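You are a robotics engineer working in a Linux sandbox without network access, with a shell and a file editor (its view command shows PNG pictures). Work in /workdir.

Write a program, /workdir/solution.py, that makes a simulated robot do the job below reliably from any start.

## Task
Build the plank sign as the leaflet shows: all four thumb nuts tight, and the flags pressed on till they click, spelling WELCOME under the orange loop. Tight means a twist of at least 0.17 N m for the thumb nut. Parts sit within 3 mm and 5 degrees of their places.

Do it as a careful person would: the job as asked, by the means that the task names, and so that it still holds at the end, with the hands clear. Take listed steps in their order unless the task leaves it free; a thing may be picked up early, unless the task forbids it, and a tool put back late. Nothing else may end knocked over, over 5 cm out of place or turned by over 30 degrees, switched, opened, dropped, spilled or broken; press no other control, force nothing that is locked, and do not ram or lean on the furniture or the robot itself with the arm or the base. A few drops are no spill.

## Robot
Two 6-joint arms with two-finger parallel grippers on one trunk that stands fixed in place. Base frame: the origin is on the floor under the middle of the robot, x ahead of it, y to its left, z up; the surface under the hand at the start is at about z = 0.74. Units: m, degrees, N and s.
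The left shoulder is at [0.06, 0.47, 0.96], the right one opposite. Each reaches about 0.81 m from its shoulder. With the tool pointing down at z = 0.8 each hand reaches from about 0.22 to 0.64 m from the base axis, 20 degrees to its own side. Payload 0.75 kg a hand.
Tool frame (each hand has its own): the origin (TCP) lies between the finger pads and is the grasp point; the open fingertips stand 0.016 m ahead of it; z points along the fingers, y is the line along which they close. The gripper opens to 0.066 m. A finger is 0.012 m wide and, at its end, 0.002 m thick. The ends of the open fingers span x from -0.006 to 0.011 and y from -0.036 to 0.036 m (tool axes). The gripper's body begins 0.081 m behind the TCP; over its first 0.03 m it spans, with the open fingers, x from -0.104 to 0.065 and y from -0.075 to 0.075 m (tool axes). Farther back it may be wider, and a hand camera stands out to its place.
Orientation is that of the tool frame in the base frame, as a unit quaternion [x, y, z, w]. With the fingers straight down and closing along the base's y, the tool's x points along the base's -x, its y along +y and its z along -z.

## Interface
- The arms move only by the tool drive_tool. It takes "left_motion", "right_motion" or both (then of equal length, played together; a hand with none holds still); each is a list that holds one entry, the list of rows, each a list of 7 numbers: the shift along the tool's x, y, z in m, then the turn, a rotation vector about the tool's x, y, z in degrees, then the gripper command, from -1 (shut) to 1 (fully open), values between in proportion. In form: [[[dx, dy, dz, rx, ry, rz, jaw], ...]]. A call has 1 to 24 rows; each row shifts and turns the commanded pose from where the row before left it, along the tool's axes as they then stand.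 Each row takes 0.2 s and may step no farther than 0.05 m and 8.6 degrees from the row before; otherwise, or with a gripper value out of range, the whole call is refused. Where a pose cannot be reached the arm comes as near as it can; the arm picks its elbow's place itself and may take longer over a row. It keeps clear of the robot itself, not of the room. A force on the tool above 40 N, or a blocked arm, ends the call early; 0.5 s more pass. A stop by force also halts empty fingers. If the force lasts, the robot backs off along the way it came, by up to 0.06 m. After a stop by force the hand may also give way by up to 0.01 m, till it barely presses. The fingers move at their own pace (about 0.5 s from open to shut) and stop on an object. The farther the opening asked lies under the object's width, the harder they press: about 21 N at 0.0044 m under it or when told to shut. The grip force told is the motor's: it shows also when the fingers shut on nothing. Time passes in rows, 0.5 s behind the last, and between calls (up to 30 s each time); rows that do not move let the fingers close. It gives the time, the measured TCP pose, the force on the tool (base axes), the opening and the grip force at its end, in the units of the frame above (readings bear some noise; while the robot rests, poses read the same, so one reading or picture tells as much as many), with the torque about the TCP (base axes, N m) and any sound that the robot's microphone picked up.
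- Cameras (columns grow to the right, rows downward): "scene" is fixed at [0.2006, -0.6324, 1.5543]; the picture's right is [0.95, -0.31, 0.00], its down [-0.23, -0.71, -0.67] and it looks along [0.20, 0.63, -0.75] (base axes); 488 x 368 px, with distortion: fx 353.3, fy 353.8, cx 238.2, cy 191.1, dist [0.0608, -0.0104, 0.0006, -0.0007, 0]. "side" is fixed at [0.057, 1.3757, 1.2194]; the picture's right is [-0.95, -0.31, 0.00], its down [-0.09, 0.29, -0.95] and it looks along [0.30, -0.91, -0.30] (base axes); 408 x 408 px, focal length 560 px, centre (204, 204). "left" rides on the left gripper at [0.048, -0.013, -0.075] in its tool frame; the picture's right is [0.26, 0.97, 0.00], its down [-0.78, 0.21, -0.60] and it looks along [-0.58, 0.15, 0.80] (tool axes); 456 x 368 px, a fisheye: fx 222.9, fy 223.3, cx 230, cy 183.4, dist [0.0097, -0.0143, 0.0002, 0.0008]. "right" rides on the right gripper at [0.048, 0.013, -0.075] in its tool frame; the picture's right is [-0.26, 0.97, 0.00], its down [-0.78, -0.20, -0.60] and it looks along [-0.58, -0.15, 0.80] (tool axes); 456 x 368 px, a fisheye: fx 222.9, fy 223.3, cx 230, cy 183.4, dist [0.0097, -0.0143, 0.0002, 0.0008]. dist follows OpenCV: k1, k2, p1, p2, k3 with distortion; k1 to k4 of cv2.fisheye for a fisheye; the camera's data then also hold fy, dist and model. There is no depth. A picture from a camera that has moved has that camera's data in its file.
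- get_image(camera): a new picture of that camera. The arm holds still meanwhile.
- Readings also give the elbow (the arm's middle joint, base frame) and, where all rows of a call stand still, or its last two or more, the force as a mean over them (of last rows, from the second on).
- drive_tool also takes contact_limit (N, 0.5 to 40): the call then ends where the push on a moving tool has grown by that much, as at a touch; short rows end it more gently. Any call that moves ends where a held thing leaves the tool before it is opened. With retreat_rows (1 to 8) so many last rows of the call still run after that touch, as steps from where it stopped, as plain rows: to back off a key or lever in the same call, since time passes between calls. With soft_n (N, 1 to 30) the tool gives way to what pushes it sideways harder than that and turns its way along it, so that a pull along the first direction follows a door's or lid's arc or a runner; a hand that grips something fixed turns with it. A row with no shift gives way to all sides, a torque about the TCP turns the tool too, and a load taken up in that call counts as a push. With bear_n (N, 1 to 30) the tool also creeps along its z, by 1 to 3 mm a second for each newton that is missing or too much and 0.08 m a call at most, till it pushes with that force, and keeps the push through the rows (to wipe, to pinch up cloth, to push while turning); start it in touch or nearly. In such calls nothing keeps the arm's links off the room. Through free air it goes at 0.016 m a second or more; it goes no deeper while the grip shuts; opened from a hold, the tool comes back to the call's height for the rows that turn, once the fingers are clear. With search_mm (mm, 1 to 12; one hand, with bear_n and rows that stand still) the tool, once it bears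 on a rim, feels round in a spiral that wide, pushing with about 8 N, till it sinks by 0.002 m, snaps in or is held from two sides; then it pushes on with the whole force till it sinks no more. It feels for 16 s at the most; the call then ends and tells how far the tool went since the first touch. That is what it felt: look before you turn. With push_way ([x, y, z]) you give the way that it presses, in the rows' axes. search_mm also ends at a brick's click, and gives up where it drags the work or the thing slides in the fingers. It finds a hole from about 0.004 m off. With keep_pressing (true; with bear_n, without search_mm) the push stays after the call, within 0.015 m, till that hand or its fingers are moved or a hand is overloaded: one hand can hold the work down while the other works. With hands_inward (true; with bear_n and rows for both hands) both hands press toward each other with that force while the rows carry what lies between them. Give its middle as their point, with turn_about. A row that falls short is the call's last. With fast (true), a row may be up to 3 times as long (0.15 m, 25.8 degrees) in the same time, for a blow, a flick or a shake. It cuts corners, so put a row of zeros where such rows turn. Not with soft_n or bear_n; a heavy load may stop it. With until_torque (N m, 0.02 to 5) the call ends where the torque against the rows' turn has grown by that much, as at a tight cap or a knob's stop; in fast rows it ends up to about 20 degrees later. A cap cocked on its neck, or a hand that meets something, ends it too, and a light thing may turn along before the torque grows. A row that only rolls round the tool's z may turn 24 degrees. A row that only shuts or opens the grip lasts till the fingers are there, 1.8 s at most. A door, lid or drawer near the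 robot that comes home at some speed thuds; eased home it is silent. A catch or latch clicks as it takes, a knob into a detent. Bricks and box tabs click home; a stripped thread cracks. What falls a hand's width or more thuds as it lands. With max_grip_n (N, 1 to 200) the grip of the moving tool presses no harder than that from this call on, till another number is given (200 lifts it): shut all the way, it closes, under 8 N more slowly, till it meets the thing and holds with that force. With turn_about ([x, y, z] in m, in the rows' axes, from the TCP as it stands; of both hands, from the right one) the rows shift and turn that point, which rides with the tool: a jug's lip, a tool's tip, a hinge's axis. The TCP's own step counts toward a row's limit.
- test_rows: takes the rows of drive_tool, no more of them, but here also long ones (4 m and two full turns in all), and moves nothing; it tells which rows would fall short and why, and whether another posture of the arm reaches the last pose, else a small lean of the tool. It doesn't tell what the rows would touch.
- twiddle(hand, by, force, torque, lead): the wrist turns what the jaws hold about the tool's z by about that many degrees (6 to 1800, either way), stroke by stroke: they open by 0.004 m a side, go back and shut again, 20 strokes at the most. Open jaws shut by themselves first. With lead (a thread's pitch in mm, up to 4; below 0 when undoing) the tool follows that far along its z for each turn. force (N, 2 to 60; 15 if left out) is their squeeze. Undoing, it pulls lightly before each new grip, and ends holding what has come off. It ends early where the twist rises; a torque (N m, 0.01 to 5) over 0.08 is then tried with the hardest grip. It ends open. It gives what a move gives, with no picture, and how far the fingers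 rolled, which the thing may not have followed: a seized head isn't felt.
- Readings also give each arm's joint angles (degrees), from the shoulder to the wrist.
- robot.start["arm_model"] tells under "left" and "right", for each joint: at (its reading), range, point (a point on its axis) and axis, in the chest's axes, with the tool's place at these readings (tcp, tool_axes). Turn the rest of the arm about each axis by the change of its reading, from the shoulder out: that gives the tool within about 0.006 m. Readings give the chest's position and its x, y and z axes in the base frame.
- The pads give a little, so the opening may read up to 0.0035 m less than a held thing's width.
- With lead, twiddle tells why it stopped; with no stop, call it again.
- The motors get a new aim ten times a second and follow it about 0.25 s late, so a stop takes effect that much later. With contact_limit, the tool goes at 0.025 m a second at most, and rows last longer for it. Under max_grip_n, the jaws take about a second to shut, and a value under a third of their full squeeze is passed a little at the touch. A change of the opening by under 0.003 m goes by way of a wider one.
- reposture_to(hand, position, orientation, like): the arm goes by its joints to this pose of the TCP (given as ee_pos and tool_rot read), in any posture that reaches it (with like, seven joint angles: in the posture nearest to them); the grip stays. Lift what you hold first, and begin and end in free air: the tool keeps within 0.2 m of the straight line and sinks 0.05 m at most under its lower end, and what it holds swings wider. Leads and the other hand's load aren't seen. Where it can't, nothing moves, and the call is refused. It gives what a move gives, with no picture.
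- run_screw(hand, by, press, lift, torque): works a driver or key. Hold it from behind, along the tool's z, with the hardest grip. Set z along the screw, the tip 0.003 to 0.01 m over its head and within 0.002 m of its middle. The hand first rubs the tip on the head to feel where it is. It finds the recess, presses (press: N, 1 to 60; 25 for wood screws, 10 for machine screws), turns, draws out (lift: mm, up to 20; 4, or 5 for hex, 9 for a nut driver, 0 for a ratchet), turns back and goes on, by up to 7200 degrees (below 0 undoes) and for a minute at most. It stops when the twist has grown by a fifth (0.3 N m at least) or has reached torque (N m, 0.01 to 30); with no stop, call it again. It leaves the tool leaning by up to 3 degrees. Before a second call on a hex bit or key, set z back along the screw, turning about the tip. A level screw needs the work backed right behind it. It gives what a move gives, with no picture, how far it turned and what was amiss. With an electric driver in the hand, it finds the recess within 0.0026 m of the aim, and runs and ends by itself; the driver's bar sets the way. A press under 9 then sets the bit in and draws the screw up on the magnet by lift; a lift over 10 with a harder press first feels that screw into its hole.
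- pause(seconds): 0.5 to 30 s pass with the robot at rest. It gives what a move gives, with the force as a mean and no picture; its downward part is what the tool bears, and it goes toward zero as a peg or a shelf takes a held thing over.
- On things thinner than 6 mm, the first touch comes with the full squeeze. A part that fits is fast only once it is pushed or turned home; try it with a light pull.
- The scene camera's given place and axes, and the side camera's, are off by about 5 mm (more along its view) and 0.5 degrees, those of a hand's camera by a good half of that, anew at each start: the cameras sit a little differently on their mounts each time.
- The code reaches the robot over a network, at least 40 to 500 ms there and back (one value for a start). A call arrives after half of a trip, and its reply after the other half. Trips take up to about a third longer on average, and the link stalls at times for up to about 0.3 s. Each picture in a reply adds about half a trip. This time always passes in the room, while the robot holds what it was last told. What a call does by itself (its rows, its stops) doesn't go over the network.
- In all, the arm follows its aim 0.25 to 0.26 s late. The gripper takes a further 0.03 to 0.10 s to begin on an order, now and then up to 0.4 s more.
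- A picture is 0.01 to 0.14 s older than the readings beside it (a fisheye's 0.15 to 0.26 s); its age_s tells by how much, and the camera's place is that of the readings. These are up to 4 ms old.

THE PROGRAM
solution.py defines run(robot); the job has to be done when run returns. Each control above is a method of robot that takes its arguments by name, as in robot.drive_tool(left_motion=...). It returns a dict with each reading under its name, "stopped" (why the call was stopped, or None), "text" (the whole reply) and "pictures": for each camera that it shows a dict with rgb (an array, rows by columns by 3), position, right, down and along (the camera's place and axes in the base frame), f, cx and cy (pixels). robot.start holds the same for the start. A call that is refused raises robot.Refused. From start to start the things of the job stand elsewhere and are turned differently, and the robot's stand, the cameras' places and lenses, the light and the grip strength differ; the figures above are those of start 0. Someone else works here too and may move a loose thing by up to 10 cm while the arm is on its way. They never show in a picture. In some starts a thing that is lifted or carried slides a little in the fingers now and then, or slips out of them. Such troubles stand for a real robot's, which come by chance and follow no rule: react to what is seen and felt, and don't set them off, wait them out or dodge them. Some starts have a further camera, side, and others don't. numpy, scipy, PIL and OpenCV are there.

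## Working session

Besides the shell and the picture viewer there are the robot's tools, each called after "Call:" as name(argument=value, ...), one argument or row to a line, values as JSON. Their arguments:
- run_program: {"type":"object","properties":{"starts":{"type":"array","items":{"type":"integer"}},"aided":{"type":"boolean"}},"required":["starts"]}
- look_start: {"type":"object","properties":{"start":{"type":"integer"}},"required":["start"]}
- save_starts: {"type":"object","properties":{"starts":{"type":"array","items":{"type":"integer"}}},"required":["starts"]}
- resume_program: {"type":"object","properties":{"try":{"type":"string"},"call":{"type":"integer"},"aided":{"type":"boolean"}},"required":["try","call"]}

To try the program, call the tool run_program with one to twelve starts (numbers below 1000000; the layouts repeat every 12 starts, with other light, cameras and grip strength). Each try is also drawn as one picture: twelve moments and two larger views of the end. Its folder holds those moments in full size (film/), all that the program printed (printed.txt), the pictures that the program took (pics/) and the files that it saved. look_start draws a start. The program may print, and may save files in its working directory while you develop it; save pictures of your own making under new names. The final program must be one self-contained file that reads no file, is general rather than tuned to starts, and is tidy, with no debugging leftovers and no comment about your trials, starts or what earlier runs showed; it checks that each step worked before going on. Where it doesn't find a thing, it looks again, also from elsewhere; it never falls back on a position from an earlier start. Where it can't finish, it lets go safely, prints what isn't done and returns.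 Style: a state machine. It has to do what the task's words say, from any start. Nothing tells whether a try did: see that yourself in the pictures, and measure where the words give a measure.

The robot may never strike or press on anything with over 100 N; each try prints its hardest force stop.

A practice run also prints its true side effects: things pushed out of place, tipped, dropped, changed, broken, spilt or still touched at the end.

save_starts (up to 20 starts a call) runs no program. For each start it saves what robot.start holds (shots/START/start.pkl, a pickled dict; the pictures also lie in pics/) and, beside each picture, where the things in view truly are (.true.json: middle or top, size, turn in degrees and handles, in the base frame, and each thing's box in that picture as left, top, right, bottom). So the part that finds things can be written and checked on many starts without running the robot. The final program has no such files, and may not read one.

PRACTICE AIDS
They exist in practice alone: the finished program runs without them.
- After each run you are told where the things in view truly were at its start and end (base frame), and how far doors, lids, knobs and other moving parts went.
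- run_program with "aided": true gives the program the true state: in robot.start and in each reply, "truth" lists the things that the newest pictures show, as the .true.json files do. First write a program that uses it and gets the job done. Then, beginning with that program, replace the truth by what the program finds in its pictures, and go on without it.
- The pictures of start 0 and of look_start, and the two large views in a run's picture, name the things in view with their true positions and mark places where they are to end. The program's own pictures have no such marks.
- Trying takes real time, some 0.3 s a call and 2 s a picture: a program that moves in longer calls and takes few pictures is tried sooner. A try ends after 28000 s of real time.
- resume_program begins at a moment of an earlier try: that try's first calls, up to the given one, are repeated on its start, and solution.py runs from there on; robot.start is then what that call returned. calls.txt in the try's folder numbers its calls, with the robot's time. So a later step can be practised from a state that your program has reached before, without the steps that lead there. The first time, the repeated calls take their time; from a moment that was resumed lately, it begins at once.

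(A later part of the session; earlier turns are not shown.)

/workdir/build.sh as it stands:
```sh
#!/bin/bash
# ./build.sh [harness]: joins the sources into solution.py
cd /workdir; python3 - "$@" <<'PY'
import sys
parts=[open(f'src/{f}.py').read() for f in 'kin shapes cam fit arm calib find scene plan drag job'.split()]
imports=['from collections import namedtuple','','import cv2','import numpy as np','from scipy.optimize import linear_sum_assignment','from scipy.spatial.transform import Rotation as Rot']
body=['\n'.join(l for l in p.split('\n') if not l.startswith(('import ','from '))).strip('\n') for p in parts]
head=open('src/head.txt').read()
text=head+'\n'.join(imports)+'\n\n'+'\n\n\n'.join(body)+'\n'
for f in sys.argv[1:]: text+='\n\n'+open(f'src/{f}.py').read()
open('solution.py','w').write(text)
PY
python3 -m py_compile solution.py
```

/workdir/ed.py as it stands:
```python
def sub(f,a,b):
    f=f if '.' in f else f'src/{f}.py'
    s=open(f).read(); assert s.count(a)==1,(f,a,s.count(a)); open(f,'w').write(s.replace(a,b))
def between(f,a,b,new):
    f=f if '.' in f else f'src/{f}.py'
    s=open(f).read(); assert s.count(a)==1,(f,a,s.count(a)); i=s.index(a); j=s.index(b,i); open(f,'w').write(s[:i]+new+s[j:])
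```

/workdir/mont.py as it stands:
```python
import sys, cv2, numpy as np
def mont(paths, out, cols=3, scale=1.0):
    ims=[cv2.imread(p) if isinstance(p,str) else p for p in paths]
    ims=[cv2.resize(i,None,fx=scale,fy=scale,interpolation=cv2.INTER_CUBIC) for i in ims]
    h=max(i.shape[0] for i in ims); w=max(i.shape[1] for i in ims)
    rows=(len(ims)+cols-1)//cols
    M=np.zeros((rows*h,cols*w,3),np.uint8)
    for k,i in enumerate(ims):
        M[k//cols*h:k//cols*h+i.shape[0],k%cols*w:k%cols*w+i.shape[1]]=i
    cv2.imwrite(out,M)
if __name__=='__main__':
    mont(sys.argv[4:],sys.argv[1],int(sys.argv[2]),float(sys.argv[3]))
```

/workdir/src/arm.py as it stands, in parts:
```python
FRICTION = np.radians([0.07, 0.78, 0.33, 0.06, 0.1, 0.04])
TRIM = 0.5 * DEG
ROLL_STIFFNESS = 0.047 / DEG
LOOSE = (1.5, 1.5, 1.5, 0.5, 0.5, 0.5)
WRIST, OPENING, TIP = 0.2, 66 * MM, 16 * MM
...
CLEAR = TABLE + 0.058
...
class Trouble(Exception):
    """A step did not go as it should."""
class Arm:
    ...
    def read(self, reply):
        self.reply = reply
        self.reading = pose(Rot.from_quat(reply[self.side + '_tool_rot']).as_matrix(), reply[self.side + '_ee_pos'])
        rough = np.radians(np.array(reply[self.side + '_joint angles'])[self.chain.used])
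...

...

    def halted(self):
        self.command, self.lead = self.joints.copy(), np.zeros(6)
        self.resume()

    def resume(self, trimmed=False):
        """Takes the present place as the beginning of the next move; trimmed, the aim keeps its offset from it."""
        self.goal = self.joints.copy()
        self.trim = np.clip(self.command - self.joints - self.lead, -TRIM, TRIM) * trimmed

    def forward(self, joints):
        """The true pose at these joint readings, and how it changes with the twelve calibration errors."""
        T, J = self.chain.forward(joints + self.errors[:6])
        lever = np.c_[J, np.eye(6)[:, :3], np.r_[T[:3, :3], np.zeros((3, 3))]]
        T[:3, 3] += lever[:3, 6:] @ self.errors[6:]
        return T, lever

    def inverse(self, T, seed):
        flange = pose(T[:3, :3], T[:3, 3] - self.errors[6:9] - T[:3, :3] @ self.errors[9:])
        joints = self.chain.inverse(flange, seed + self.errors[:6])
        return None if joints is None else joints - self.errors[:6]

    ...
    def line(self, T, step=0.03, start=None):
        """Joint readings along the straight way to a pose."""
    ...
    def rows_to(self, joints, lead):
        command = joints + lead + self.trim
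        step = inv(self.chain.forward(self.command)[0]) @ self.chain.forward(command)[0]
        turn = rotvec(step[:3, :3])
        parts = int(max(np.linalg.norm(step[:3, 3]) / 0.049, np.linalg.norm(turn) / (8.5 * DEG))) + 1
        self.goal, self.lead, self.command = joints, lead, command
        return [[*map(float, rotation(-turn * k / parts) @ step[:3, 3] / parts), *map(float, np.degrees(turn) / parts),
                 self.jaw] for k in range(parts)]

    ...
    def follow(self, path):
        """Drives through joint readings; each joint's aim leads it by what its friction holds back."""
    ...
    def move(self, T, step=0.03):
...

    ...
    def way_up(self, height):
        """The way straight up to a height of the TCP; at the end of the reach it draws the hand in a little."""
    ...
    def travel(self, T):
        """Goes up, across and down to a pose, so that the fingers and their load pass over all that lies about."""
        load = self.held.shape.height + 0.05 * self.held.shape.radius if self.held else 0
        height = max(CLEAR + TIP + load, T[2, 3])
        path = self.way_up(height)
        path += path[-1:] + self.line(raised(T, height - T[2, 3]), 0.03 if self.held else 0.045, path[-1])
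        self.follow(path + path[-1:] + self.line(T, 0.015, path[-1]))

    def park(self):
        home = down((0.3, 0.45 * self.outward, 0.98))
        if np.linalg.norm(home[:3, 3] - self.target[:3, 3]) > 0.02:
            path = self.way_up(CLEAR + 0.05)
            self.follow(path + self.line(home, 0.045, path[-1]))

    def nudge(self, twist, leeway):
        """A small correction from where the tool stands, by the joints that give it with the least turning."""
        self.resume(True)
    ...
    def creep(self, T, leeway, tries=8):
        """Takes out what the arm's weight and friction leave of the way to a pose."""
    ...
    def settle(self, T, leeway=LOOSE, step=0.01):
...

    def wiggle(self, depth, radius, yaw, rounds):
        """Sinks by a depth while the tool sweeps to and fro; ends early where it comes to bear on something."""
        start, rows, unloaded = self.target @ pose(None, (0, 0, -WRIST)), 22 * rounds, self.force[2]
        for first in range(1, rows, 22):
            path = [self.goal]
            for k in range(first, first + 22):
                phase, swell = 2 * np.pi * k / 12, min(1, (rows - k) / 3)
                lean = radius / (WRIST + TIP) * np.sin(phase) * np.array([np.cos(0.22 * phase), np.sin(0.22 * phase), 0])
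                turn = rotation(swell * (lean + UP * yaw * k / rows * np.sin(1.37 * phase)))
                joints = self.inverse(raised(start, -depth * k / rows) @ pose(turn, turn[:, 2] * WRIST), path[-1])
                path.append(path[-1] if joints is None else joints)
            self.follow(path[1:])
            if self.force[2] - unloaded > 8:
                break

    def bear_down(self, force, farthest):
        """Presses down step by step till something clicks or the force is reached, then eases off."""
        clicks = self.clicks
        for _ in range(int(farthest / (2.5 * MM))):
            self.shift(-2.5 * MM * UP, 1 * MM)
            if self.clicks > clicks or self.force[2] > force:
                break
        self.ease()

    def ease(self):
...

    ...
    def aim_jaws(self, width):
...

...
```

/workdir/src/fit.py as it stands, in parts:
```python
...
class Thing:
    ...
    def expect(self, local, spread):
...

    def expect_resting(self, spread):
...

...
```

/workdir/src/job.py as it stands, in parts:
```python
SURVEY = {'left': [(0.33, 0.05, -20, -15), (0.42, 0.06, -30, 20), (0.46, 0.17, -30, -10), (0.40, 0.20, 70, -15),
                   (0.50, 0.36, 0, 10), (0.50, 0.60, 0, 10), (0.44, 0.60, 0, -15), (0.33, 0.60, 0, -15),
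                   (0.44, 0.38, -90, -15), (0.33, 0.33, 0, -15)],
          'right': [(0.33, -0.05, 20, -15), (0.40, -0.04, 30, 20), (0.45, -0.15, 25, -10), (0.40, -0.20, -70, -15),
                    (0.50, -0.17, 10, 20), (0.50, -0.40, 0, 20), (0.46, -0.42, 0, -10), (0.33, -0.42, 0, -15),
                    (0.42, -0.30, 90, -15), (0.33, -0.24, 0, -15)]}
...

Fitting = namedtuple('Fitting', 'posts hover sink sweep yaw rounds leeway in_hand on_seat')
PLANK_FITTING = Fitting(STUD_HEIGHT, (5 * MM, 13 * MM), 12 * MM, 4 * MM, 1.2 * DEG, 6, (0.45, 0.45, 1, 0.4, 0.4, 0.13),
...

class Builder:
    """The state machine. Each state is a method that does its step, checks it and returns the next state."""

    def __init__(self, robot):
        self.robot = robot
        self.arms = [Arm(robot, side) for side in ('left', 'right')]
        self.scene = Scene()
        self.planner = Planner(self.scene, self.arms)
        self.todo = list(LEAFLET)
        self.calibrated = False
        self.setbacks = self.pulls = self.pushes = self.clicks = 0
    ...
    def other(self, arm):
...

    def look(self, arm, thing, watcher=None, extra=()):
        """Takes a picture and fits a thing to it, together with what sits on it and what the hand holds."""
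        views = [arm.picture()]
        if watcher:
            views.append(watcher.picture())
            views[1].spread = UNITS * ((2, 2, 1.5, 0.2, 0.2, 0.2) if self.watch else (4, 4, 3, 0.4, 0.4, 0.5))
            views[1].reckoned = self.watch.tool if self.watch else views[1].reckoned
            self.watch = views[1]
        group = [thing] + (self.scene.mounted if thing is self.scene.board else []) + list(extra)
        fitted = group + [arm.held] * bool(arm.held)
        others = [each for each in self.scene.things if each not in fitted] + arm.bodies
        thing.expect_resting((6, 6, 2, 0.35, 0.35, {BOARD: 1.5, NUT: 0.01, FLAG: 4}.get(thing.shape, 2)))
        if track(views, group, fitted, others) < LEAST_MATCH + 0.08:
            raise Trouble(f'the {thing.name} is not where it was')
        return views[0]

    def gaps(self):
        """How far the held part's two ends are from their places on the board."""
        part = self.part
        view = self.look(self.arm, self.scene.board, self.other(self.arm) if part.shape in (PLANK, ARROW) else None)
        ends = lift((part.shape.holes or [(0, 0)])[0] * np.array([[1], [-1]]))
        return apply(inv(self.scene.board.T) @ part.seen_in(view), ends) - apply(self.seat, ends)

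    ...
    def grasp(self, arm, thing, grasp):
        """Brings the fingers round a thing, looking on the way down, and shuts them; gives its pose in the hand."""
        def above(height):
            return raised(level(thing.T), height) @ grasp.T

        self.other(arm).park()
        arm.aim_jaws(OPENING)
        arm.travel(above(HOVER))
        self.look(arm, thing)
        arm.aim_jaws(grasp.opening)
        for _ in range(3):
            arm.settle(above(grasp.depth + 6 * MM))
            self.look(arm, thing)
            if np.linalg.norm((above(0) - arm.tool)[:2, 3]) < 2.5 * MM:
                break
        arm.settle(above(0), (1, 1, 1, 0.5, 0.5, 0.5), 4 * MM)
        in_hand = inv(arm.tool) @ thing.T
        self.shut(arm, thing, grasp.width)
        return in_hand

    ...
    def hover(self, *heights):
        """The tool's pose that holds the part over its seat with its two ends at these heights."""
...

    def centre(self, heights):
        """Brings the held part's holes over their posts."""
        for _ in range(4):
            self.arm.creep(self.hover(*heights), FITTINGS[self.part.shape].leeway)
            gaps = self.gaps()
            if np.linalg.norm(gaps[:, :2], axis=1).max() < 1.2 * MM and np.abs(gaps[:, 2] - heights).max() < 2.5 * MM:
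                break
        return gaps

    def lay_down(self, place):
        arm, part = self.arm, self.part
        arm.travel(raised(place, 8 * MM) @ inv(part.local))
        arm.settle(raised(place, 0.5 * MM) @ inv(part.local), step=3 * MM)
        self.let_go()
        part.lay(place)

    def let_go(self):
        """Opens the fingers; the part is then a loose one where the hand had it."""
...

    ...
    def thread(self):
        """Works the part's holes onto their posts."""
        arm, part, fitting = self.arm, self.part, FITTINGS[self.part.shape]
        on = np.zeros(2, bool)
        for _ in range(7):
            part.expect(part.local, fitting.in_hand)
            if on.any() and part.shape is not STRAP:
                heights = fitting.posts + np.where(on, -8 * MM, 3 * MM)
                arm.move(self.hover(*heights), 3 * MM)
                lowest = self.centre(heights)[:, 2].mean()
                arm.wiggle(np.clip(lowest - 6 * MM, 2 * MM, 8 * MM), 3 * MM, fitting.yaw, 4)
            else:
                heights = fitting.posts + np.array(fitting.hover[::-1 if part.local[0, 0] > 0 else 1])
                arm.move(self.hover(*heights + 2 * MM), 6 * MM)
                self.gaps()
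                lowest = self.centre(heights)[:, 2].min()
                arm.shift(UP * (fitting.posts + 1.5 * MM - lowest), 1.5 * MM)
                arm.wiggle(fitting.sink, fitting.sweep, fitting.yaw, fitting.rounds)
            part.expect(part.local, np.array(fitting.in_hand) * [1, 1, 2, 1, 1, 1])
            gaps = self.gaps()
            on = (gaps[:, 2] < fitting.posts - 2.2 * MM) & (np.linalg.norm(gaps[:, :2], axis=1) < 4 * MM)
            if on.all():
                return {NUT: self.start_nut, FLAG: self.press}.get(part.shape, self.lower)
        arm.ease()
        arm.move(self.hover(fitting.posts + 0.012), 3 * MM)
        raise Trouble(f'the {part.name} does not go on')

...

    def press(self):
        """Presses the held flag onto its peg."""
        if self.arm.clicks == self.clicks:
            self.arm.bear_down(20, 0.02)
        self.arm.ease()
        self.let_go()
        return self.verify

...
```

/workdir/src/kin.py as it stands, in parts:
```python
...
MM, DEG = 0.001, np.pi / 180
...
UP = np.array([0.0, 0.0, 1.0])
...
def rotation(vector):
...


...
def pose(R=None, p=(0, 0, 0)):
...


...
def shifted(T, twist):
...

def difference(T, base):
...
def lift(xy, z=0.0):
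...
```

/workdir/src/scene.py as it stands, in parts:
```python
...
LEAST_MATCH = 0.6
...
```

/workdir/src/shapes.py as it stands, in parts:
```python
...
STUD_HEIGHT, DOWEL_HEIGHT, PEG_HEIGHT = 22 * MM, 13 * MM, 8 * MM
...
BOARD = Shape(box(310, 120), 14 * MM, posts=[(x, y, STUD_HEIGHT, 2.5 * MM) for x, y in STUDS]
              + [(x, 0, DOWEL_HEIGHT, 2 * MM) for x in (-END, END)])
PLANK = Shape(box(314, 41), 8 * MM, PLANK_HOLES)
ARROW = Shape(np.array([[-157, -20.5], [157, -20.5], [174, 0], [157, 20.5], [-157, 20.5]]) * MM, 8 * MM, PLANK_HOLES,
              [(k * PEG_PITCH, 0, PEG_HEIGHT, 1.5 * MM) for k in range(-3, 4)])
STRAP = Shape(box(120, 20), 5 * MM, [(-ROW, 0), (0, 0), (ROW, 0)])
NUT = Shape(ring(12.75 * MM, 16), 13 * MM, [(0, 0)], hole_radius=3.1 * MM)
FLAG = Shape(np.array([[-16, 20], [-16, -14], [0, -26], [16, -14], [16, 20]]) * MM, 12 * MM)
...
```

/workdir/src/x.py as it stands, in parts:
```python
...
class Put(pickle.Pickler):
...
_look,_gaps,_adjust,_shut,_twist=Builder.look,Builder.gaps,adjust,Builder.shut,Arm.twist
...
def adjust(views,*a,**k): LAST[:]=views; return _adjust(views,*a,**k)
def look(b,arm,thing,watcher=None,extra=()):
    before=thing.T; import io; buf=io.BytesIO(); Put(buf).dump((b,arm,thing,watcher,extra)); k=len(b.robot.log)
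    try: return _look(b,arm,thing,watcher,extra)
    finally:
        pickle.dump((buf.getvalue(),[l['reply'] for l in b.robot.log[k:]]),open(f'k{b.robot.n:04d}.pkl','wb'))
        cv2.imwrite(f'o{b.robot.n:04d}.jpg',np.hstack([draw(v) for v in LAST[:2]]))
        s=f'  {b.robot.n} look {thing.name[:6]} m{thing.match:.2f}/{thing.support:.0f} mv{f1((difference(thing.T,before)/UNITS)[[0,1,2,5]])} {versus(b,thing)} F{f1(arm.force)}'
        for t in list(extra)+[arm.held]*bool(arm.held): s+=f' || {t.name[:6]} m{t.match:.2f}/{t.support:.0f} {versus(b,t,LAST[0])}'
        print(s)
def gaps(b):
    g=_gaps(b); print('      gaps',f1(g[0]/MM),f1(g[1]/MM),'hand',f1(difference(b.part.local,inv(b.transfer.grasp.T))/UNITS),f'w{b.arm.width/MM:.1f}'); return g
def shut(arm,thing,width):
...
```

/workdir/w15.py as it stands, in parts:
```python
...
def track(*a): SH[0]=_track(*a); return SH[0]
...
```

```bash
cd /workdir; cat src/plan.py src/drag.py; cat w13.py sm.sh seg.sh lg.py ed.py; cat v/conf.json
```

```text
from collections import namedtuple

PAD, HOVER = 3.5 * MM, 0.045
TILTS = (0, 8, -8, 16, -16, 24, -24, 31, -31, 37, 43, 48)
FINGER_POINTS = np.vstack([FINGER_HULLS[0][:4] + share * (FINGER_HULLS[0][[4, 6, 5, 7]] - FINGER_HULLS[0][:4])
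                           for share in (-0.015, 0.12, 0.3, 0.6, 1)])
BODY_POINTS = np.array([(x, y, z) for x, z in ((-125, -105), (-104, -81), (65, -81)) for y in (-75, -37, 0, 37, 75)]
                       + [(60, y, -66) for y in (-28, 0, 28)]) * MM
RELAY_COST = 4.0

Grasp = namedtuple('Grasp', 'T width opening depth')
Transfer = namedtuple('Transfer', 'cost arm part grasp place mounts')


def hand_points(width, opening):
    finger = np.vstack([FINGER_POINTS + [0, opening / 2, 0], FINGER_POINTS[:4] + [0, width / 2, 0]])
    return np.vstack([finger, finger * [1, -1, 1], BODY_POINTS])


def fingertips_at(point, yaw, tilt, pad=PAD):
    return down(point, yaw, tilt) @ pose(None, (-pad, 0, -TIP))


class Grasps:
    """The ways to take a shape from above, as poses of the tool in its frame, and what speaks against each."""

    def __init__(self, shape, yaws, depth, mounting_yaws, mounting_tilt, pad=PAD):
        self.all, taking, mounting = [], [], []
        for yaw in yaws:
            closing = flat(0, 0, 0, yaw)[:2, 1]
            extent = shape.outline @ closing
            middle = closing * (extent.max() + extent.min()) / 2
            for room, deep, cost in ((16 * MM, depth, 0), (9 * MM, depth, 1.5), (12 * MM, min(depth, 4 * MM), 6)):
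                for tilt in TILTS:
                    T = fingertips_at(lift(middle, 5 * MM * abs(np.sin(tilt * DEG)) - deep), yaw, tilt,
                                      PAD if tilt else pad)
                    self.all.append(Grasp(T, np.ptp(extent), min(np.ptp(extent) + room, OPENING), deep))
                    taking.append(cost + (tilt / 20) ** 2)
                    fit = yaw in mounting_yaws and abs(tilt) <= mounting_tilt and deep == depth
                    mounting.append((tilt / 10) ** 2 if fit else np.inf)
        self.taking, self.mounting = np.array(taking), np.array(mounting)
        self.T = np.array([grasp.T for grasp in self.all])
        self.points = np.array([apply(grasp.T, hand_points(grasp.width, grasp.opening)) for grasp in self.all])


AROUND = range(0, 360, 45)
GRASPS = {PLANK: Grasps(PLANK, (0, 180), 5 * MM, (0, 180), 16), ARROW: Grasps(ARROW, (0, 180), 5 * MM, (0, 180), 16),
          STRAP: Grasps(STRAP, (0, 180), 4.3 * MM, (0, 180), 16), NUT: Grasps(NUT, AROUND, 9 * MM, AROUND, 0, 0.5 * MM),
          FLAG: Grasps(FLAG, (0, 90, 180, 270), 8 * MM, (0, 180), 16)}
ALIKE_TURNS = {PLANK: (0, 180), ARROW: (0,), STRAP: (0, 180), NUT: AROUND, FLAG: (0,)}
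DROPS = {PLANK: 7.5 * MM, ARROW: 7.5 * MM, STRAP: 1 * MM, NUT: 6 * MM, FLAG: 0}


class Planner:
    """Chooses the hand and the grasp for a part, and where to lay it down on the way if no one grasp will do."""

    def __init__(self, scene, arms):
        self.scene, self.arms = scene, arms

    def effort(self, arm, part, T, wanted):
        """The cost of each wanted grasp on a part at this pose: infinite where it is out of reach or has no room."""
        grasps = GRASPS[part.shape]
        tools = T @ grasps.T
        near, far = arm.stretch(tools), arm.stretch(raised(tools, HOVER))
        roll = np.abs(arm.swing_and_roll(tools)[1])
        usable = np.isfinite(wanted) & (near > NEAREST + 0.01) & (far < REACH + 0.002) & (roll < 168 * DEG)
        cost = np.where(usable, (np.maximum(far - 0.55, 0) / 0.02) ** 2 + 0.3 * (roll / np.pi) ** 2, np.inf)
        if usable.any():
            room = self.scene.clearance(apply(T, grasps.points[usable]), part).min(1)
            cost[usable] += np.where(room > -2 * MM, (np.maximum(5 * MM - room, 0) / (1.5 * MM)) ** 2, np.inf)
        return cost

    def taking(self, arm, part, T):
        return GRASPS[part.shape].taking + self.effort(arm, part, level(T), GRASPS[part.shape].taking)

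    def mounting(self, arm, part, seat):
        """For each grasp the cost of mounting the part with it, and the pose that the part then has on the board."""
        grasps, board = GRASPS[part.shape], level(self.scene.board.T)
        seats, costs = [seat @ flat(0, 0, 0, turn) for turn in ALIKE_TURNS[part.shape]], []
        for turned in seats:
            T = raised(board @ turned, DROPS[part.shape])
            cost = grasps.mounting + self.effort(arm, part, T, grasps.mounting)
            to_camera = (T @ grasps.T)[:, :3, 0]
            if part.shape in (PLANK, ARROW):
                costs.append(np.where(to_camera[:, 1] * arm.outward < 0, cost, np.inf))
            else:
                costs.append(cost + 0.7 * (1 + to_camera @ unit(T[:3, 3] - board[:3, 3])))
        return np.min(costs, axis=0), [seats[k] for k in np.argmin(costs, axis=0)]

    @staticmethod
    def best(transfers):
        """The cheapest transfer for which the arm has the postures."""
        for transfer in sorted(transfers, key=lambda transfer: transfer.cost):
            cost, arm, part, grasp, place, _ = transfer
            if np.isfinite(cost) and all(arm.posture(raised(T, height) @ grasp.T) is not None
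                                         for T in (level(part.T), place) for height in (0, HOVER)):
                return transfer

    def on_seat(self, part, seat):
        """The hand and the grasp with which to go on with a part that lies on its seat already."""
        options = []
        for arm in self.arms:
            costs, seats = self.mounting(arm, part, seat)
            place = self.scene.board.T @ seats[costs.argmin()]
            options.append(Transfer(costs.min(), arm, part, GRASPS[part.shape].all[costs.argmin()], place, True))
        return min(options, key=lambda transfer: transfer.cost)

    def to_seat(self, parts, seat):
        """The next transfer that brings one of these parts to its seat."""
        direct, mounting = [], {arm: self.mounting(arm, parts[0], seat) for arm in self.arms}
        if not any(np.isfinite(costs).any() for costs, _ in mounting.values()):
            return None
        for part in parts:
            for arm, (costs, seats) in mounting.items():
                direct += [Transfer(cost, arm, part, grasp, self.scene.board.T @ turned, True) for cost, grasp, turned
                           in zip(costs + self.taking(arm, part, part.T), GRASPS[part.shape].all, seats)]
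        direct = self.best(direct)
        if direct and direct.cost < RELAY_COST + 2:
            return direct

        def onward(part, T):
            rest = min((costs + GRASPS[part.shape].taking + self.effort(arm, part, T, costs)).min()
                       for arm, (costs, _) in mounting.items())
            return min(rest, 30 + 30 * np.hypot(T[0, 3] - 0.33, T[1, 3]))

        part = min(parts, key=lambda part: min(self.taking(arm, part, part.T).min() for arm in self.arms))
        return self.best([transfer for transfer in (direct, self.aside(part, onward)) if transfer])

    def spots(self, part, shunned):
        """Free poses for a part: on the table, in the tray and on the outer planks of the sign."""
        scene, shape = self.scene, part.shape
        places = Grid((scene.front, scene.tray.corners[:, 1].min()), (0.58, scene.rack.T[1, 3]), 0.02).places
        bearing = [other for other in scene.mounted if other.shape is PLANK]
        places = np.vstack([places.reshape(-1, 2)]
                           + [apply(plank.T, lift(np.outer(np.arange(-5, 6), (0.02, 0))))[:, :2] for plank in bearing])
        poses = np.array([flat(*place, z + shape.height, heading(scene.board.T) / DEG + yaw)
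                          for place, z in zip(places, scene.floor(places)) for yaw in AROUND])
        outline = np.vstack([shape.outline + share * shape.sides for share in np.arange(0, 1, 0.02 / shape.lengths.max())])
        rim, core = (lift(points) @ poses[:, :3, :3].transpose(0, 2, 1) + poses[:, None, :3, 3]
                     for points in (np.r_[outline, outline * [1, 0]], np.clip(0.8 * shape.outline, -0.016, 0.016)))
        free = (np.ptp(scene.floor(core), axis=1) < 1 * MM) & (core[..., 0].min(1) > scene.front + 8 * MM)
        free &= rim[..., 0].max(1) < BACK - 0.04
        free &= scene.clearance(rim - UP * (shape.height - 6 * MM), part).min(1) > 7 * MM
        free &= (scene.rack.distance(rim).min(1) > 0.01) & (np.linalg.norm((poses - part.T)[:, :2, 3], axis=1) > 0.01)
        on_plank = np.any([plank.distance(poses[:, :3, 3]) < -0.019 for plank in bearing] + [free & False], axis=0)
        free &= on_plank | (scene.board.distance(rim).min(1) > 0.015)
        for thing in shunned:
            free &= thing.distance(rim).min(1) > 0.035
        return poses[free]

    def aside(self, part, onward=None, shunned=()):
        """A transfer to a free spot; onward gives what the rest of the way costs from a pose."""
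        grasps, poses, transfers = GRASPS[part.shape], self.spots(part, shunned), []
        if not len(poses):
            return None
        places = poses[:, :2, 3]
        near_part = np.linalg.norm(places - part.T[:2, 3], axis=1)
        shared = np.max([np.linalg.norm(places - arm.shoulder[:2], axis=1) for arm in self.arms], axis=0)
        handy = np.min([np.linalg.norm(places - arm.shoulder[:2], axis=1) for arm in self.arms], axis=0)
        chosen = np.r_[np.argsort(near_part + 3 * np.abs(handy - handy.clip(0.32, 0.5)))[:100], np.argsort(shared)[:200]]
        taking = {arm: self.taking(arm, part, part.T) for arm in self.arms}
        for k in np.unique(chosen):
            T, rest = poses[k], None
            for arm, costs in taking.items():
                costs = costs + self.effort(arm, part, T, np.where(costs < costs.min() + 8, 0, np.inf))
                if np.isfinite(costs).any():
                    rest = rest or RELAY_COST + 2 * near_part[k] + (
                        onward(part, T) if onward else min(self.taking(other, part, T).min() for other in self.arms))
                    transfers.append(Transfer(costs.min() + rest, arm, part, grasps.all[costs.argmin()], T, False))
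        return self.best(transfers)
BENCH = 0.36
GYRATION = 0.14
BOARD_RIM = np.array([(x, y) for x in np.linspace(-0.158, 0.158, 9) for y in (-0.063, 0.063)]
                     + [(x, y) for x in (-0.158, 0.158) for y in (-0.03, 0, 0.03)])

Pull = namedtuple('Pull', 'arm stud grasp path swept')


def turned_by(states, points):
    """Points of the board on the table; a state of the board is its x, y and turn."""
    cos, sin = np.cos(states[..., 2]), np.sin(states[..., 2])
    x, y = points[..., 0], points[..., 1]
    return states[..., :2] + np.stack([cos * x - sin * y, sin * x + cos * y], -1)


def trail(states, studs, targets, steps=12):
    """The states that the board goes through while one of its studs is drawn straight to a place."""
    path = [states]
    for left in range(steps, 0, -1):
        at = turned_by(path[-1], studs)
        step, around = (targets - at) / left, (at - path[-1][:, :2])[:, ::-1] * [-1, 1]
        turn = (around * step).sum(1, keepdims=True) / (GYRATION ** 2 + (around ** 2).sum(1, keepdims=True))
        path.append(path[-1] + np.c_[step - around * turn, turn])


class Bench:
    """The place between the tray and the rack where the hands reach all of the board, and the way there."""

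    def __init__(self, scene, arms):
        self.scene, self.arms = scene, arms
        self.state = np.r_[scene.board.T[:2, 3], heading(scene.board.T)]
        options = lift(Grid((max(scene.front + 0.045, 0.325), -0.15), (0.4, 0.35), 5 * MM).places.reshape(-1, 2), np.pi / 2)
        self.goal = options[(self.drawback(options) + np.abs(options[:, 0] - BENCH) / 10).argmin()]
        self.astray = self.miss(self.state)

    def room(self, states):
        rim = turned_by(states[..., None, :], BOARD_RIM)
        return np.minimum(self.scene.tray.distance(rim), self.scene.rack.distance(rim)).min(-1)

    def drawback(self, states):
        """By how much a place lacks room, the studs lie too far from the hands and the middle from the left hand."""
        studs, (left, right) = turned_by(states[..., None, :], np.array(STUDS)), (arm.shoulder[:2] for arm in self.arms)
        far = np.minimum(np.linalg.norm(studs - left, axis=-1), np.linalg.norm(studs - right, axis=-1)).max(-1)
        return (np.maximum(0.024 - self.room(states), 0) + np.maximum(far - 0.54, 0)
                + np.maximum(np.linalg.norm(states[..., :2] - left, axis=-1) - 0.52, 0) / 2)

    def miss(self, states):
        """How far the board's ends lie from their places, whichever way round it lies."""
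        ends = np.array([(END, 0), (-END, 0)])
        now, goal = turned_by(states[..., None, :], ends), turned_by(self.goal, ends)
        return np.min([np.linalg.norm(now - goal[::way], axis=-1).max(-1) for way in (1, -1)], axis=0)

    def in_the_way(self, path):
        """Which of the loose small parts the board comes near on each of these paths."""
        parts = [part for part in self.scene.loose if part.shape not in LONG]
        offsets = np.array([part.T[:2, 3] for part in parts]).reshape(-1, 2) - path[..., None, :2]
        local = turned_by((path * [0, 0, -1])[..., None, :], offsets)
        loop = np.linalg.norm(local - [0, 0.05], axis=-1) - 0.04
        gap = np.minimum(BOARD.distance(local), loop).min(0) - [part.shape.radius for part in parts]
        return parts, gap < 0.014

    def plan(self, count=6000):
        """The first of the best few pulls, found by trying many."""
        random, goal_studs = np.random.default_rng(0), turned_by(self.goal, np.array(STUDS))
        room = min(self.room(self.state), 0.015)
        reach = max(turned_by(self.state, BOARD_RIM)[:, 0].max(), BACK - 0.03)
        beam, plans = [(self.state, 0.0, self.in_the_way(self.state[None])[1] & False, [])], []
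        for _ in range(4):
            parents = random.integers(len(beam), size=count)
            states, spent, met = (np.array([entry[k] for entry in beam])[parents] for k in range(3))
            studs, hands = np.array(STUDS)[random.integers(4, size=count)], random.integers(2, size=count)
            tilts = random.choice([0, 0, 0, 12, 24, 34], count)
            scatter = random.choice([0.003, 0.015, 0.04, 0.08], (count, 1)) * random.normal(size=(count, 2))
            path = trail(states, studs, goal_studs[random.integers(4, size=count)] + scatter)
            turn, held = path[..., 2] - states[:, 2], turned_by(path, studs)
            out = held - np.array([arm.shoulder[:2] for arm in self.arms])[hands]
            lean = np.arctan2(out[0, :, 1], out[0, :, 0]) + turn
            wrist = out - ((WRIST + TIP) * np.sin(tilts * DEG))[:, None] * np.stack([np.cos(lean), np.sin(lean)], -1)
            depth = turned_by(path[..., None, :], BOARD.outline)[..., 0]
            excess = [np.linalg.norm(wrist, axis=2) - REACH + 0.015, room - self.room(path), depth.max(2) - reach,
                      self.scene.front - 0.03 - depth.min(2), self.goal[0] - 0.015 - path[..., 0], 0.1 * (np.abs(turn) - 100 * DEG)]
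            spent = spent + 1 + 3 * np.linalg.norm(held[-1] - held[0], axis=1) + (tilts / 25) ** 2
            spent += sum(np.maximum(each, 0).max(0) for each in excess) / (2 * MM)
            met = met | self.in_the_way(path)[1]
            cost, miss = spent + 0.7 * met.sum(1), self.miss(path[-1])

            def entry(k):
                pull = self.arms[hands[k]], studs[k], lean[0, k], tilts[k], path[:, k]
                return path[-1, k], spent[k], met[k], beam[parents[k]][3] + [pull]

            final = cost + np.maximum(miss - 6 * MM, 0) / (4 * MM)
            plans.append((final.min(), entry(final.argmin())[3]))
            beam = [entry(k) for k in np.argsort(cost + miss / 0.03)[:150]]
        pulls = min(plans, key=lambda plan: plan[0])[1]
        arm, stud, lean, tilt, path = pulls[0]
        covered = [part for part in self.scene.mounted if part.distance(apply(self.scene.board.T, lift(stud))) < 0]
        nut = any(part.shape is NUT for part in covered)
        tips = max([9 * MM] + [part.local[2, 3] + 3 * MM for part in covered if part.shape in LONG])
        T = fingertips_at(lift(stud, tips), (lean - self.state[2]) / DEG, tilt)
        grasp = Grasp(T, 2 * (NUT.radius if nut else POST), 0.042 if nut else 0.032, 26 * MM - tips)
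        return Pull(arm, stud, grasp, path, np.vstack([pull[4] for pull in pulls]))
exec(open('dev.py').read()); exec(open('src/x.py').read()); from builtins import print
from scipy.optimize import least_squares
np.set_printoptions(precision=2,suppress=True,linewidth=200)
class Tape:
    Refused=KeyError; start={}
    def __init__(s,log): s.log=list(log)
for s in (1,3,5,6):
  d=f'runs/022_start{s}/'; log=pickle.load(open(d+'l0000_survey.pkl','rb')); b,_=restore(d+'c0000_survey.pkl',Spy(Tape([])))
  for a in b.arms:
    T0=a.chain.forward(a.command)[0]; cmd=T0.copy(); q=a.command; lead=np.zeros(6); data=[]
    for l in log:
        if a.side+'_motion' not in l['args']: continue
        for r in l['args'][a.side+'_motion'][0]:
            cmd=cmd@pose(rotation(np.radians(r[3:6])),r[:3]); q2=a.chain.inverse(cmd,q); lead=np.clip(lead+(q2-q),-FRICTION,FRICTION); q=q2
        a.read(l['reply']); data.append((cmd,a.joints,lead))
    W=np.array([.1,.4,.25,.1,.1,.05])*DEG
    def res(e): E=shifted(T0,e*UNITS)@inv(T0); return np.array([a.chain.inverse(E@c,j)-j-l for c,j,l in data])
    e=least_squares(lambda e:(res(e)/W).ravel(),np.zeros(6),loss='soft_l1').x
    print(s,a.side,'E',e,'to vertical',rotvec(FLIP[:3,:3]@T0[:3,:3].T)/DEG,'\n    before',np.abs(res(e*0)).mean(0)/DEG,'after',res(e).mean(0)/DEG,res(e).std(0)/DEG)
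#!/bin/bash
# summary of a run's out.txt: states and troubles
for d in "$@"; do echo "== $d"; grep -vE '^ +([0-9]+ look|gaps|shut|roll)|CHOOSE|MAKE_WAY' $d/out.txt | sed -E 's/ t=[0-9]+//; s/ open.*(mount|relay)/ \1/; s/ +bo m.*cpu/ cpu/; s/(DRAG [a-z]+).*/\1/' | cut -c1-110 | tr '\n' ';' ; echo; done
#!/bin/bash
awk -v a=$2 -v b=$3 '{n=($1+0>0)?$1+0:n} n>=a&&n<=b' runs/$1/out.txt
import pickle,sys,numpy as np
np.set_printoptions(precision=1,suppress=True,linewidth=200)
for f in sys.argv[1:]:
    print(f)
    for l in pickle.load(open(f,'rb')):
        r=l['reply']
        if l['kind']=='get_image': print(' pic',l['args']['camera']); continue
        h='left' if 'left_motion' in l['args'] else 'right'; rows=np.array(l['args'][h+'_motion'][0])
        print(' ',h,len(rows),'sum',rows[:,:3].sum(0)*1e3,rows[:,3:6].sum(0),'jaw %.2f'%rows[-1,6],'pos',np.array(r[h+'_ee_pos'])*1e3,'w%.1f'%(r[h+'_width']*1e3),'g',r[h+'_gripper_force'],'F',r[h+'_contact_force'],r['stopped'] or '')
def sub(f,a,b):
    f=f if '.' in f else f'src/{f}.py'
    s=open(f).read(); assert s.count(a)==1,(f,a,s.count(a)); open(f,'w').write(s.replace(a,b))
def between(f,a,b,new):
    f=f if '.' in f else f'src/{f}.py'
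    s=open(f).read(); assert s.count(a)==1,(f,a,s.count(a)); i=s.index(a); j=s.index(b,i); open(f,'w').write(s[:i]+new+s[j:])
{"setbacks":1}
```

```bash
cd /workdir; OMP_NUM_THREADS=1 python3 w13.py; cat dev.py; ls runs | tail -8; ls runs/022_start1 | head -80
```

```text
1 left E [ 1.35 -0.86  6.81 -0.95 -0.4   0.12] to vertical [-0.8  -0.46  0.23] 
    before [0.18 0.56 0.4  0.74 0.31 0.33] after [ 0.01 -0.66 -0.37  0.04 -0.08  0.06] [0.22 0.4  0.47 0.2  0.33 0.26]
1 right E [ 1.11  0.07  2.35  0.2  -0.36 -0.03] to vertical [ 0.46 -0.69 -0.11] 
    before [0.17 0.58 0.36 0.17 0.27 0.23] after [ 0.04 -0.41 -0.2  -0.01 -0.15  0.02] [0.24 0.61 0.38 0.16 0.31 0.29]
3 left E [ 0.73 -1.06  5.95 -0.7  -0.4   0.23] to vertical [-0.69 -0.46  0.23] 
    before [0.14 0.52 0.31 0.55 0.17 0.25] after [ 0.01 -0.83 -0.22 -0.02 -0.04  0.07] [0.13 0.32 0.22 0.12 0.12 0.22]
3 right E [ 0.91  1.    2.78  0.57  0.05 -0.13] to vertical [ 0.69 -0.57 -0.34] 
    before [0.16 0.35 0.29 0.52 0.27 0.22] after [ 0.02 -0.21 -0.25  0.03 -0.1   0.06] [0.18 0.34 0.2  0.23 0.25 0.21]
5 left E [ 0.23  0.28  9.03 -1.1  -0.45  0.19] to vertical [-0.8  -0.57  0.46] 
    before [0.28 0.42 0.57 0.82 0.37 0.47] after [-0.01 -0.88 -0.18  0.06 -0.08 -0.01] [0.2  0.32 0.41 0.17 0.31 0.25]
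5 right E [ 0.65  1.25  3.06  0.17 -0.48  0.08] to vertical [ 0.46 -0.69 -0.11] 
    before [0.15 0.4  0.26 0.26 0.23 0.18] after [ 0.01 -0.38 -0.22 -0.03 -0.12 -0.  ] [0.13 0.36 0.28 0.19 0.25 0.21]
6 left E [ 0.42 -0.53  5.98 -0.62 -0.6   0.12] to vertical [-0.46 -0.69  0.23] 
    before [0.18 0.39 0.13 0.51 0.21 0.3 ] after [-0.03 -0.91 -0.13 -0.05 -0.11 -0.01] [0.13 0.17 0.22 0.14 0.22 0.22]
6 right E [-0.44  0.19  5.03  0.62 -0.52 -0.13] to vertical [ 0.57 -0.57 -0.46] 
    before [0.17 0.38 0.38 0.29 0.33 0.32] after [ 0.01 -0.67 -0.18  0.04 -0.22 -0.01] [0.17 0.43 0.3  0.13 0.33 0.27]
import pickle,sys,glob,time,os
for f in os.environ.get('SRC','kin shapes cam fit arm calib find scene plan drag job').split():
    if os.path.exists(f'/workdir/src/{f}.py'): exec(compile(open(f'/workdir/src/{f}.py').read(),f'src/{f}.py','exec'))
from mont import mont
np.set_printoptions(precision=2,suppress=True,linewidth=200)
SC=np.array([MM]*3+[DEG]*3)
def draw(v,scale=2,gam=.8):
    im=np.ascontiguousarray(((v.rgb.clip(0,255)[:,:,::-1]/255)**gam*255*(0.55+0.45*v.clear[...,None])).astype(np.uint8)); im=cv2.resize(im,None,fx=scale,fy=scale,interpolation=cv2.INTER_CUBIC)
    for g in getattr(v,'groups',[]):
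        u=v.project(apply(inv(v.T)@g.thing.seen_in(v),g.P))
        for p,h in zip((u+.5)*scale-.5,g.hit): cv2.circle(im,(int(p[0]*16),int(p[1]*16)),12,(255,255,0) if h else (0,0,255),-1,cv2.LINE_AA,4)
    return im
def true_poses(truth):
    out=[]
    for t in truth:
        n=t['name']; x,y,z=t['centre']; yaw=t['yaw']; top=t['foot_top_z'][1]
        if 'board' in n: T=flat(x,y,.754,yaw)@pose(None,(0,-.0205,0)); s=BOARD
        elif 'black' in n: T=flat(x,y,z if t['tilt'] else top-.0075,yaw)@pose(None,(-.0085,0,0)); s=ARROW
        elif 'plank' in n: T=flat(x,y,top,yaw); s=PLANK
        elif 'strap' in n: T=flat(x,y,top,yaw+90); s=STRAP
        elif 'nut' in n: T=flat(x,y,top,yaw); s=NUT
        else: T=flat(x,y,top,yaw)@pose(None,(0,.003,0)); s=FLAG
        out.append((n,s,T))
    return out
class Replay:
        s.log=pickle.load(open(path,'rb')); s.start=s.log[0]['start']
    def views(s,arms):
        for i,l in enumerate(s.log[1:]):
            if l['kind']=='get_image':
                h=l['args']['camera']
                if h in arms:
                    v=View(l['reply']['pictures'][h],arms[h]); v.truth=l['reply'].get('truth'); v.index=i; yield v
            elif 'reply' in l and 'left_ee_pos' in l['reply']:
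                for a in arms.values(): a.read(l['reply'])
def survey_of(folder,n=20):
    rp=Replay(folder+'/log.pkl'); arms={h:Arm(rp,h) for h in('left','right')}; views=[]
    for v in rp.views(arms):
        views.append(v)
        if len(views)==n: break
    for a in arms.values(): a.mount=pose(None,mount_shift([v for v in views if v.arm is a]))@a.nominal_mount
    for v in views: v.reckon()
    truth={}
    for tr in [rp.start.get('truth')]+[v.truth for v in views]:
        for t in tr or []: truth[t['name'],tuple(t['centre'])]=t
    return list(arms.values()),views,true_poses(truth.values())
021_start6
021_start7
021_start8
021_start9
022_start1
022_start3
022_start5
022_start6
c0000_survey.pkl
c0042_choose.pkl
c0042_fetch.pkl
c0042_make_way.pkl
c0055_relay.pkl
c0059_choose.pkl
c0059_fetch.pkl
c0059_make_way.pkl
c0075_relay.pkl
c0081_choose.pkl
c0081_drag.pkl
c0081_make_way.pkl
c0098_choose.pkl
c0098_drag.pkl
c0098_make_way.pkl
c0115_choose.pkl
c0115_fetch.pkl
c0126_present.pkl
c0130_thread.pkl
c0446_recover.pkl
c0457_survey.pkl
c0498_choose.pkl
c0498_drag.pkl
c0498_make_way.pkl
c0519_choose.pkl
c0519_fetch.pkl
c0541_present.pkl
c0545_thread.pkl
c0890_lower.pkl
c0892_verify.pkl
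c0896_choose.pkl
c0896_fetch.pkl
c0920_present.pkl
c0926_thread.pkl
c1129_recover.pkl
calls.txt
film
film.png
k0044.pkl
k0048.pkl
k0050.pkl
k0061.pkl
k0068.pkl
k0083.pkl
k0087.pkl
k0098.pkl
k0101.pkl
k0104.pkl
k0115.pkl
k0117.pkl
k0121.pkl
k0130.pkl
k0133.pkl
k0143.pkl
k0153.pkl
k0163.pkl
k0173.pkl
k0182.pkl
k0193.pkl
k0203.pkl
k0213.pkl
k0223.pkl
k0228.pkl
k0231.pkl
k0241.pkl
k0251.pkl
k0256.pkl
k0266.pkl
k0275.pkl
k0286.pkl
k0294.pkl
k0297.pkl
k0307.pkl
k0311.pkl
k0322.pkl
k0332.pkl
k0342.pkl
k0352.pkl
k0358.pkl
k0369.pkl
```

```bash
cd /workdir; cat > e1.py <<'EOF'
from ed import *
sub('arm',"TRIM = 0.5 * DEG\n","SAG = np.radians([0, -0.6, -0.2, 0, -0.1, 0])\nTRIM = 0.5 * DEG\n")
between('arm',"    def halted(self):","    def forward(self, joints):",'''    def halted(self):
        self.command, self.lead, self.adrift = self.joints.copy(), np.zeros(6), True
        self.resume()

    def anchor(self):
        """Rows count from the robot's own aim, which it does not tell; a move by the joints makes that aim known."""
        self.command = self.joints + self.lead + SAG
        T = self.chain.forward(self.command)[0]
        self.read(self.robot.reposture_to(hand=self.side, position=T[:3, 3].tolist(),
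                                          orientation=Rot.from_matrix(T[:3, :3]).as_quat().tolist(),
                                          like=list(self.reply[self.side + '_joint angles'])))
        self.lead, self.adrift = np.clip(self.command - self.joints - SAG, -FRICTION, FRICTION), False
        self.resume()

    def resume(self, trimmed=False):
        """Takes the present place as the beginning of the next move; trimmed, the aim keeps its offset from it."""
        self.goal = self.joints.copy()
        self.trim = np.clip(self.command - self.joints - self.lead - SAG, -TRIM, TRIM) * trimmed

''')
sub('arm',"command = joints + lead + self.trim","command = joints + lead + SAG + self.trim")
sub('arm',"""        height = max(CLEAR + TIP + load, T[2, 3])
        path = self.way_up(height)
""","""        height = max(CLEAR + TIP + load, T[2, 3])
        if self.adrift:
            self.follow(self.way_up(height + 0.02))
            self.anchor()
        path = self.way_up(height)
""")
sub('arm',"""            self.follow(path + self.line(home, 0.045, path[-1]))
""","""            self.follow(path + self.line(home, 0.045, path[-1]))
        if self.adrift:
            self.anchor()
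""")
between('arm',"    def wiggle(self","    def bear_down(self",'''    def wiggle(self, end, radius, yaw):
        """Sinks to a pose while the tool sweeps to and fro; ends early where it comes to bear on something."""
        middle, unloaded = self.target, None
        rows = SWEEP_ROWS * max(3, round((middle - end)[2, 3] / (1.9 * MM)))
        for done in range(0, rows, SWEEP_ROWS):
            path, way = [self.goal], difference(end, middle)
            way[2] = min(max(way[2], (end - self.tool)[2, 3]), 0)
            for k in range(done + 1, done + SWEEP_ROWS + 1):
                phase, swell = 2 * np.pi * k / 12, min(1, (rows - k) / 3)
                lean = radius / (WRIST + TIP) * np.sin(phase) * np.array([np.cos(0.22 * phase), np.sin(0.22 * phase), 0])
                turn = rotation(swell * (lean + UP * yaw * k / rows * np.sin(1.37 * phase)))
                middle = shifted(middle, way / (rows - done))
                joints = self.inverse(middle @ pose(turn, (turn[:, 2] - UP) * WRIST), path[-1])
                path.append(path[-1] if joints is None else joints)
            self.follow(path[1:])
            unloaded = self.force[2] if unloaded is None else unloaded
            if self.force[2] - unloaded > 8:
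                break

''')
sub('arm',"LOOSE = (","SWEEP_ROWS = 22\nLOOSE = (")
sub('plan',"DROPS = {PLANK: 7.5 * MM, ARROW: 7.5 * MM, STRAP: 1 * MM, NUT: 6 * MM, FLAG: 0}","DROPS = {PLANK: 7.5 * MM, ARROW: 7.5 * MM, STRAP: 3 * MM, NUT: 6 * MM, FLAG: 0}")
between('job',"Fitting = namedtuple","\n\nclass Builder",'''Fitting = namedtuple('Fitting', 'posts hover on bottom sweep yaw leeway in_hand on_seat')
PLANK_FITTING = Fitting(STUD_HEIGHT, (27 * MM, 35 * MM), 19 * MM, 12 * MM, 4 * MM, 1.2 * DEG, (0.45, 0.45, 1, 0.4, 0.4, 0.13),
                        (1.5, 0.5, 0.7, 1, 6, 1), (0.3, 0.3, 0.05, 0.2, 0.03, 0.08))
FITTINGS = {PLANK: PLANK_FITTING,
            ARROW: PLANK_FITTING._replace(posts=DOWEL_HEIGHT, hover=(18 * MM, 24 * MM), on=10.8 * MM, bottom=7.5 * MM),
            STRAP: Fitting(14 * MM, (19 * MM, 19 * MM), 11.5 * MM, 7 * MM, 3 * MM, 1.5 * DEG, (0.45, 0.45, 1, 0.5, 0.5, 0.4),
                           (1.5, 0.5, 0.7, 1, 6, 1), (0.3, 0.3, 0.05, 0.2, 0.2, 0.3)),
            NUT: Fitting(9 * MM, (14 * MM, 14 * MM), 7.5 * MM, 2.5 * MM, 2.5 * MM, 0, (0.4, 0.4, 1, 0.4, 0.4, 4),
                         (1.5, 0.5, 0.7, 0.3, 0.3, 0.01), (0.3, 0.3, 0.05, 0.2, 0.2, 0.01)),
            FLAG: Fitting(PEG_HEIGHT, (12 * MM, 12 * MM), 6 * MM, 2 * MM, 2.5 * MM, 0, (0.45, 0.45, 1, 0.5, 0.5, 0.8),
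                          (1.5, 0.5, 0.7, 1, 2, 1.5), (0.3, 0.3, 0.05, 0.2, 0.2, 2))}
''')
sub('job',"def look(self, arm, thing, watcher=None, extra=()):","def look(self, arm, thing, watcher=None, extra=(), steady=False):")
sub('job','''        """Takes a picture and fits a thing to it, together with what sits on it and what the hand holds."""
''','''        """Takes a picture and fits a thing to it, together with what sits on it and what the hand holds.

        Steady, the hand has hardly moved since the last look, so that the thing's height and slant still hold.
        """
''')
sub('job',"""        thing.expect_resting((6, 6, 2, 0.35, 0.35, {BOARD: 1.5, NUT: 0.01, FLAG: 4}.get(thing.shape, 2)))
        if track(views, group, fitted, others) < LEAST_MATCH + 0.08:
""","""        if steady:
            thing.expect(thing.local, (3, 3, 0.6, 0.15, 0.15, 1))
        else:
            thing.expect_resting((6, 6, 2, 0.35, 0.35, {BOARD: 1.5, NUT: 0.01, FLAG: 4}.get(thing.shape, 2)))
        if track(views, group, fitted, others) < (0.73 if thing.shape is BOARD else 0.68):
""")
between('job',"    def gaps(self):","        ends = lift(",'''    def gaps(self, steady=False):
        """How far the held part's two ends are from their places on the board."""
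        part = self.part
        watcher = self.other(self.arm) if part.shape in (PLANK, ARROW) else None
        view = self.look(self.arm, self.scene.board, watcher, steady=steady)
''')
between('job',"    def centre(self, heights):","    def lay_down(",'''    def centre(self, heights):
        """Brings the held part's holes over their posts. A strap hides the studs, so it is aimed from beside them."""
        arm, leeway = self.arm, FITTINGS[self.part.shape].leeway
        beside = -22 * MM * np.sign(self.seat[0, 3]) * (self.part.shape is STRAP)
        arm.move(pose(None, beside * self.scene.board.T[:3, 0]) @ self.hover(*heights + 1 * MM), 4 * MM)
        self.gaps()
        if beside:
            return arm.settle(self.hover(*heights), leeway, 6 * MM)
        for _ in range(4):
            arm.creep(self.hover(*heights), leeway)
            gaps = self.gaps(True)
            if np.linalg.norm(gaps[:, :2], axis=1).max() < 1.2 * MM and np.abs(gaps[:, 2] - heights).max() < 2.5 * MM:
                break

''')
between('job',"            if on.any() and part.shape is not STRAP:","    def press(self):",'''            if on.any() and part.shape in (PLANK, ARROW):
                self.centre(np.where(on, fitting.bottom, fitting.posts + 4 * MM))
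            else:
                self.centre(np.array(fitting.hover[::-1 if part.local[0, 0] > 0 else 1]))
            arm.wiggle(self.hover(fitting.bottom), fitting.sweep, fitting.yaw)
            part.expect(part.local, np.array(fitting.in_hand) * [1, 1, 2, 1, 1, 1])
            gaps = self.gaps(True)
            on = (gaps[:, 2] < fitting.on) & (np.linalg.norm(gaps[:, :2], axis=1) < 4 * MM)
            if on.all():
                return {NUT: self.start_nut, FLAG: self.press}.get(part.shape, self.release)
        arm.ease()
        arm.move(self.hover(fitting.posts + 0.012), 3 * MM)
        raise Trouble(f'the {part.name} does not go on')

    def release(self):
        """Lets a plank or a strap slide home on its posts."""
        self.let_go()
        return self.verify

''')
sub('job',"""            self.other(arm).park()
            arm.aim_jaws(OPENING)
            for x, y, yaw, pitch in SURVEY""","""            self.other(arm).park()
            arm.aim_jaws(OPENING)
            if arm.adrift:
                arm.anchor()
            for x, y, yaw, pitch in SURVEY""")
sub('x',"def look(b,arm,thing,watcher=None,extra=()):","def look(b,arm,thing,watcher=None,extra=(),steady=False):")
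sub('x',"Put(buf).dump((b,arm,thing,watcher,extra))","Put(buf).dump((b,arm,thing,watcher,extra,steady))")
sub('x',"return _look(b,arm,thing,watcher,extra)","return _look(b,arm,thing,watcher,extra,steady)")
sub('x',"def gaps(b):\n    g=_gaps(b);","def gaps(b,steady=False):\n    g=_gaps(b,steady);")
EOF
python3 e1.py && ./build.sh x && echo '{"setbacks":0,"left":15}' > v/conf.json; cat cases.py w15.py
```

```text
exec(open('dev.py').read()); exec(open('src/x.py').read()); import io
from builtins import print
class Tape:
    Refused=KeyError; start={}
    def __init__(s,log): s.log=list(log)
    def __getattr__(s,n): return lambda **k: s.log.pop(0)
def case(path):
    blob,pics=pickle.load(open(path,'rb')); u=Get(io.BytesIO(blob)); u.robot=Spy(Tape(pics)); u.robot.truth=pics[-1].get('truth'); return u.load()
def run_case(path):
    b,arm,thing,watcher,extra=case(path); ok=True
    try: _look(b,arm,thing,watcher,extra)
    except Trouble: ok=False
    return b,arm,thing,extra,ok
def error(b,thing,view):
    r=true_of(b.robot.truth,thing); rb=true_of(b.robot.truth,b.scene.board)
    if not r or not rb: return np.full(4,np.nan)
    T,U=inv(b.scene.board.T)@thing.seen_in(view),inv(rb[1])@r[1]; sym={PLANK:2,STRAP:2,NUT:0}.get(thing.shape,1)
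    return np.r_[(T-U)[:3,3]/MM,wrapped((heading(T)-heading(U))*sym)/sym/DEG if sym else 0]
def pick(run,a,b): return [p for p in sorted(glob.glob(f'runs/{run}/k*.pkl')) if a<=int(p[-8:-4])<=b]
exec(open('cases.py').read())
_track=track; SH=[0]
def track(*a): SH[0]=_track(*a); return SH[0]
for spec in sys.argv[1:]:
    run,a,z,st=spec.split(':'); print(spec)
    for p in pick(run,int(a),int(z))[::int(st)]:
        t0=time.time(); b,arm,thing,extra,ok=run_case(p); t=arm.held or (extra and extra[0])
        r=true_of(b.robot.truth,thing)
        print(' ',p[-8:-4],thing.name[:3],f'{SH[0]:.2f}',t.name[:3]+f' m{t.match:.2f}' if t else '',f1(error(b,t,LAST[0])) if t else f1((thing.T-r[1])[:3,3]/MM) if r else '',end=';')
    print()
```

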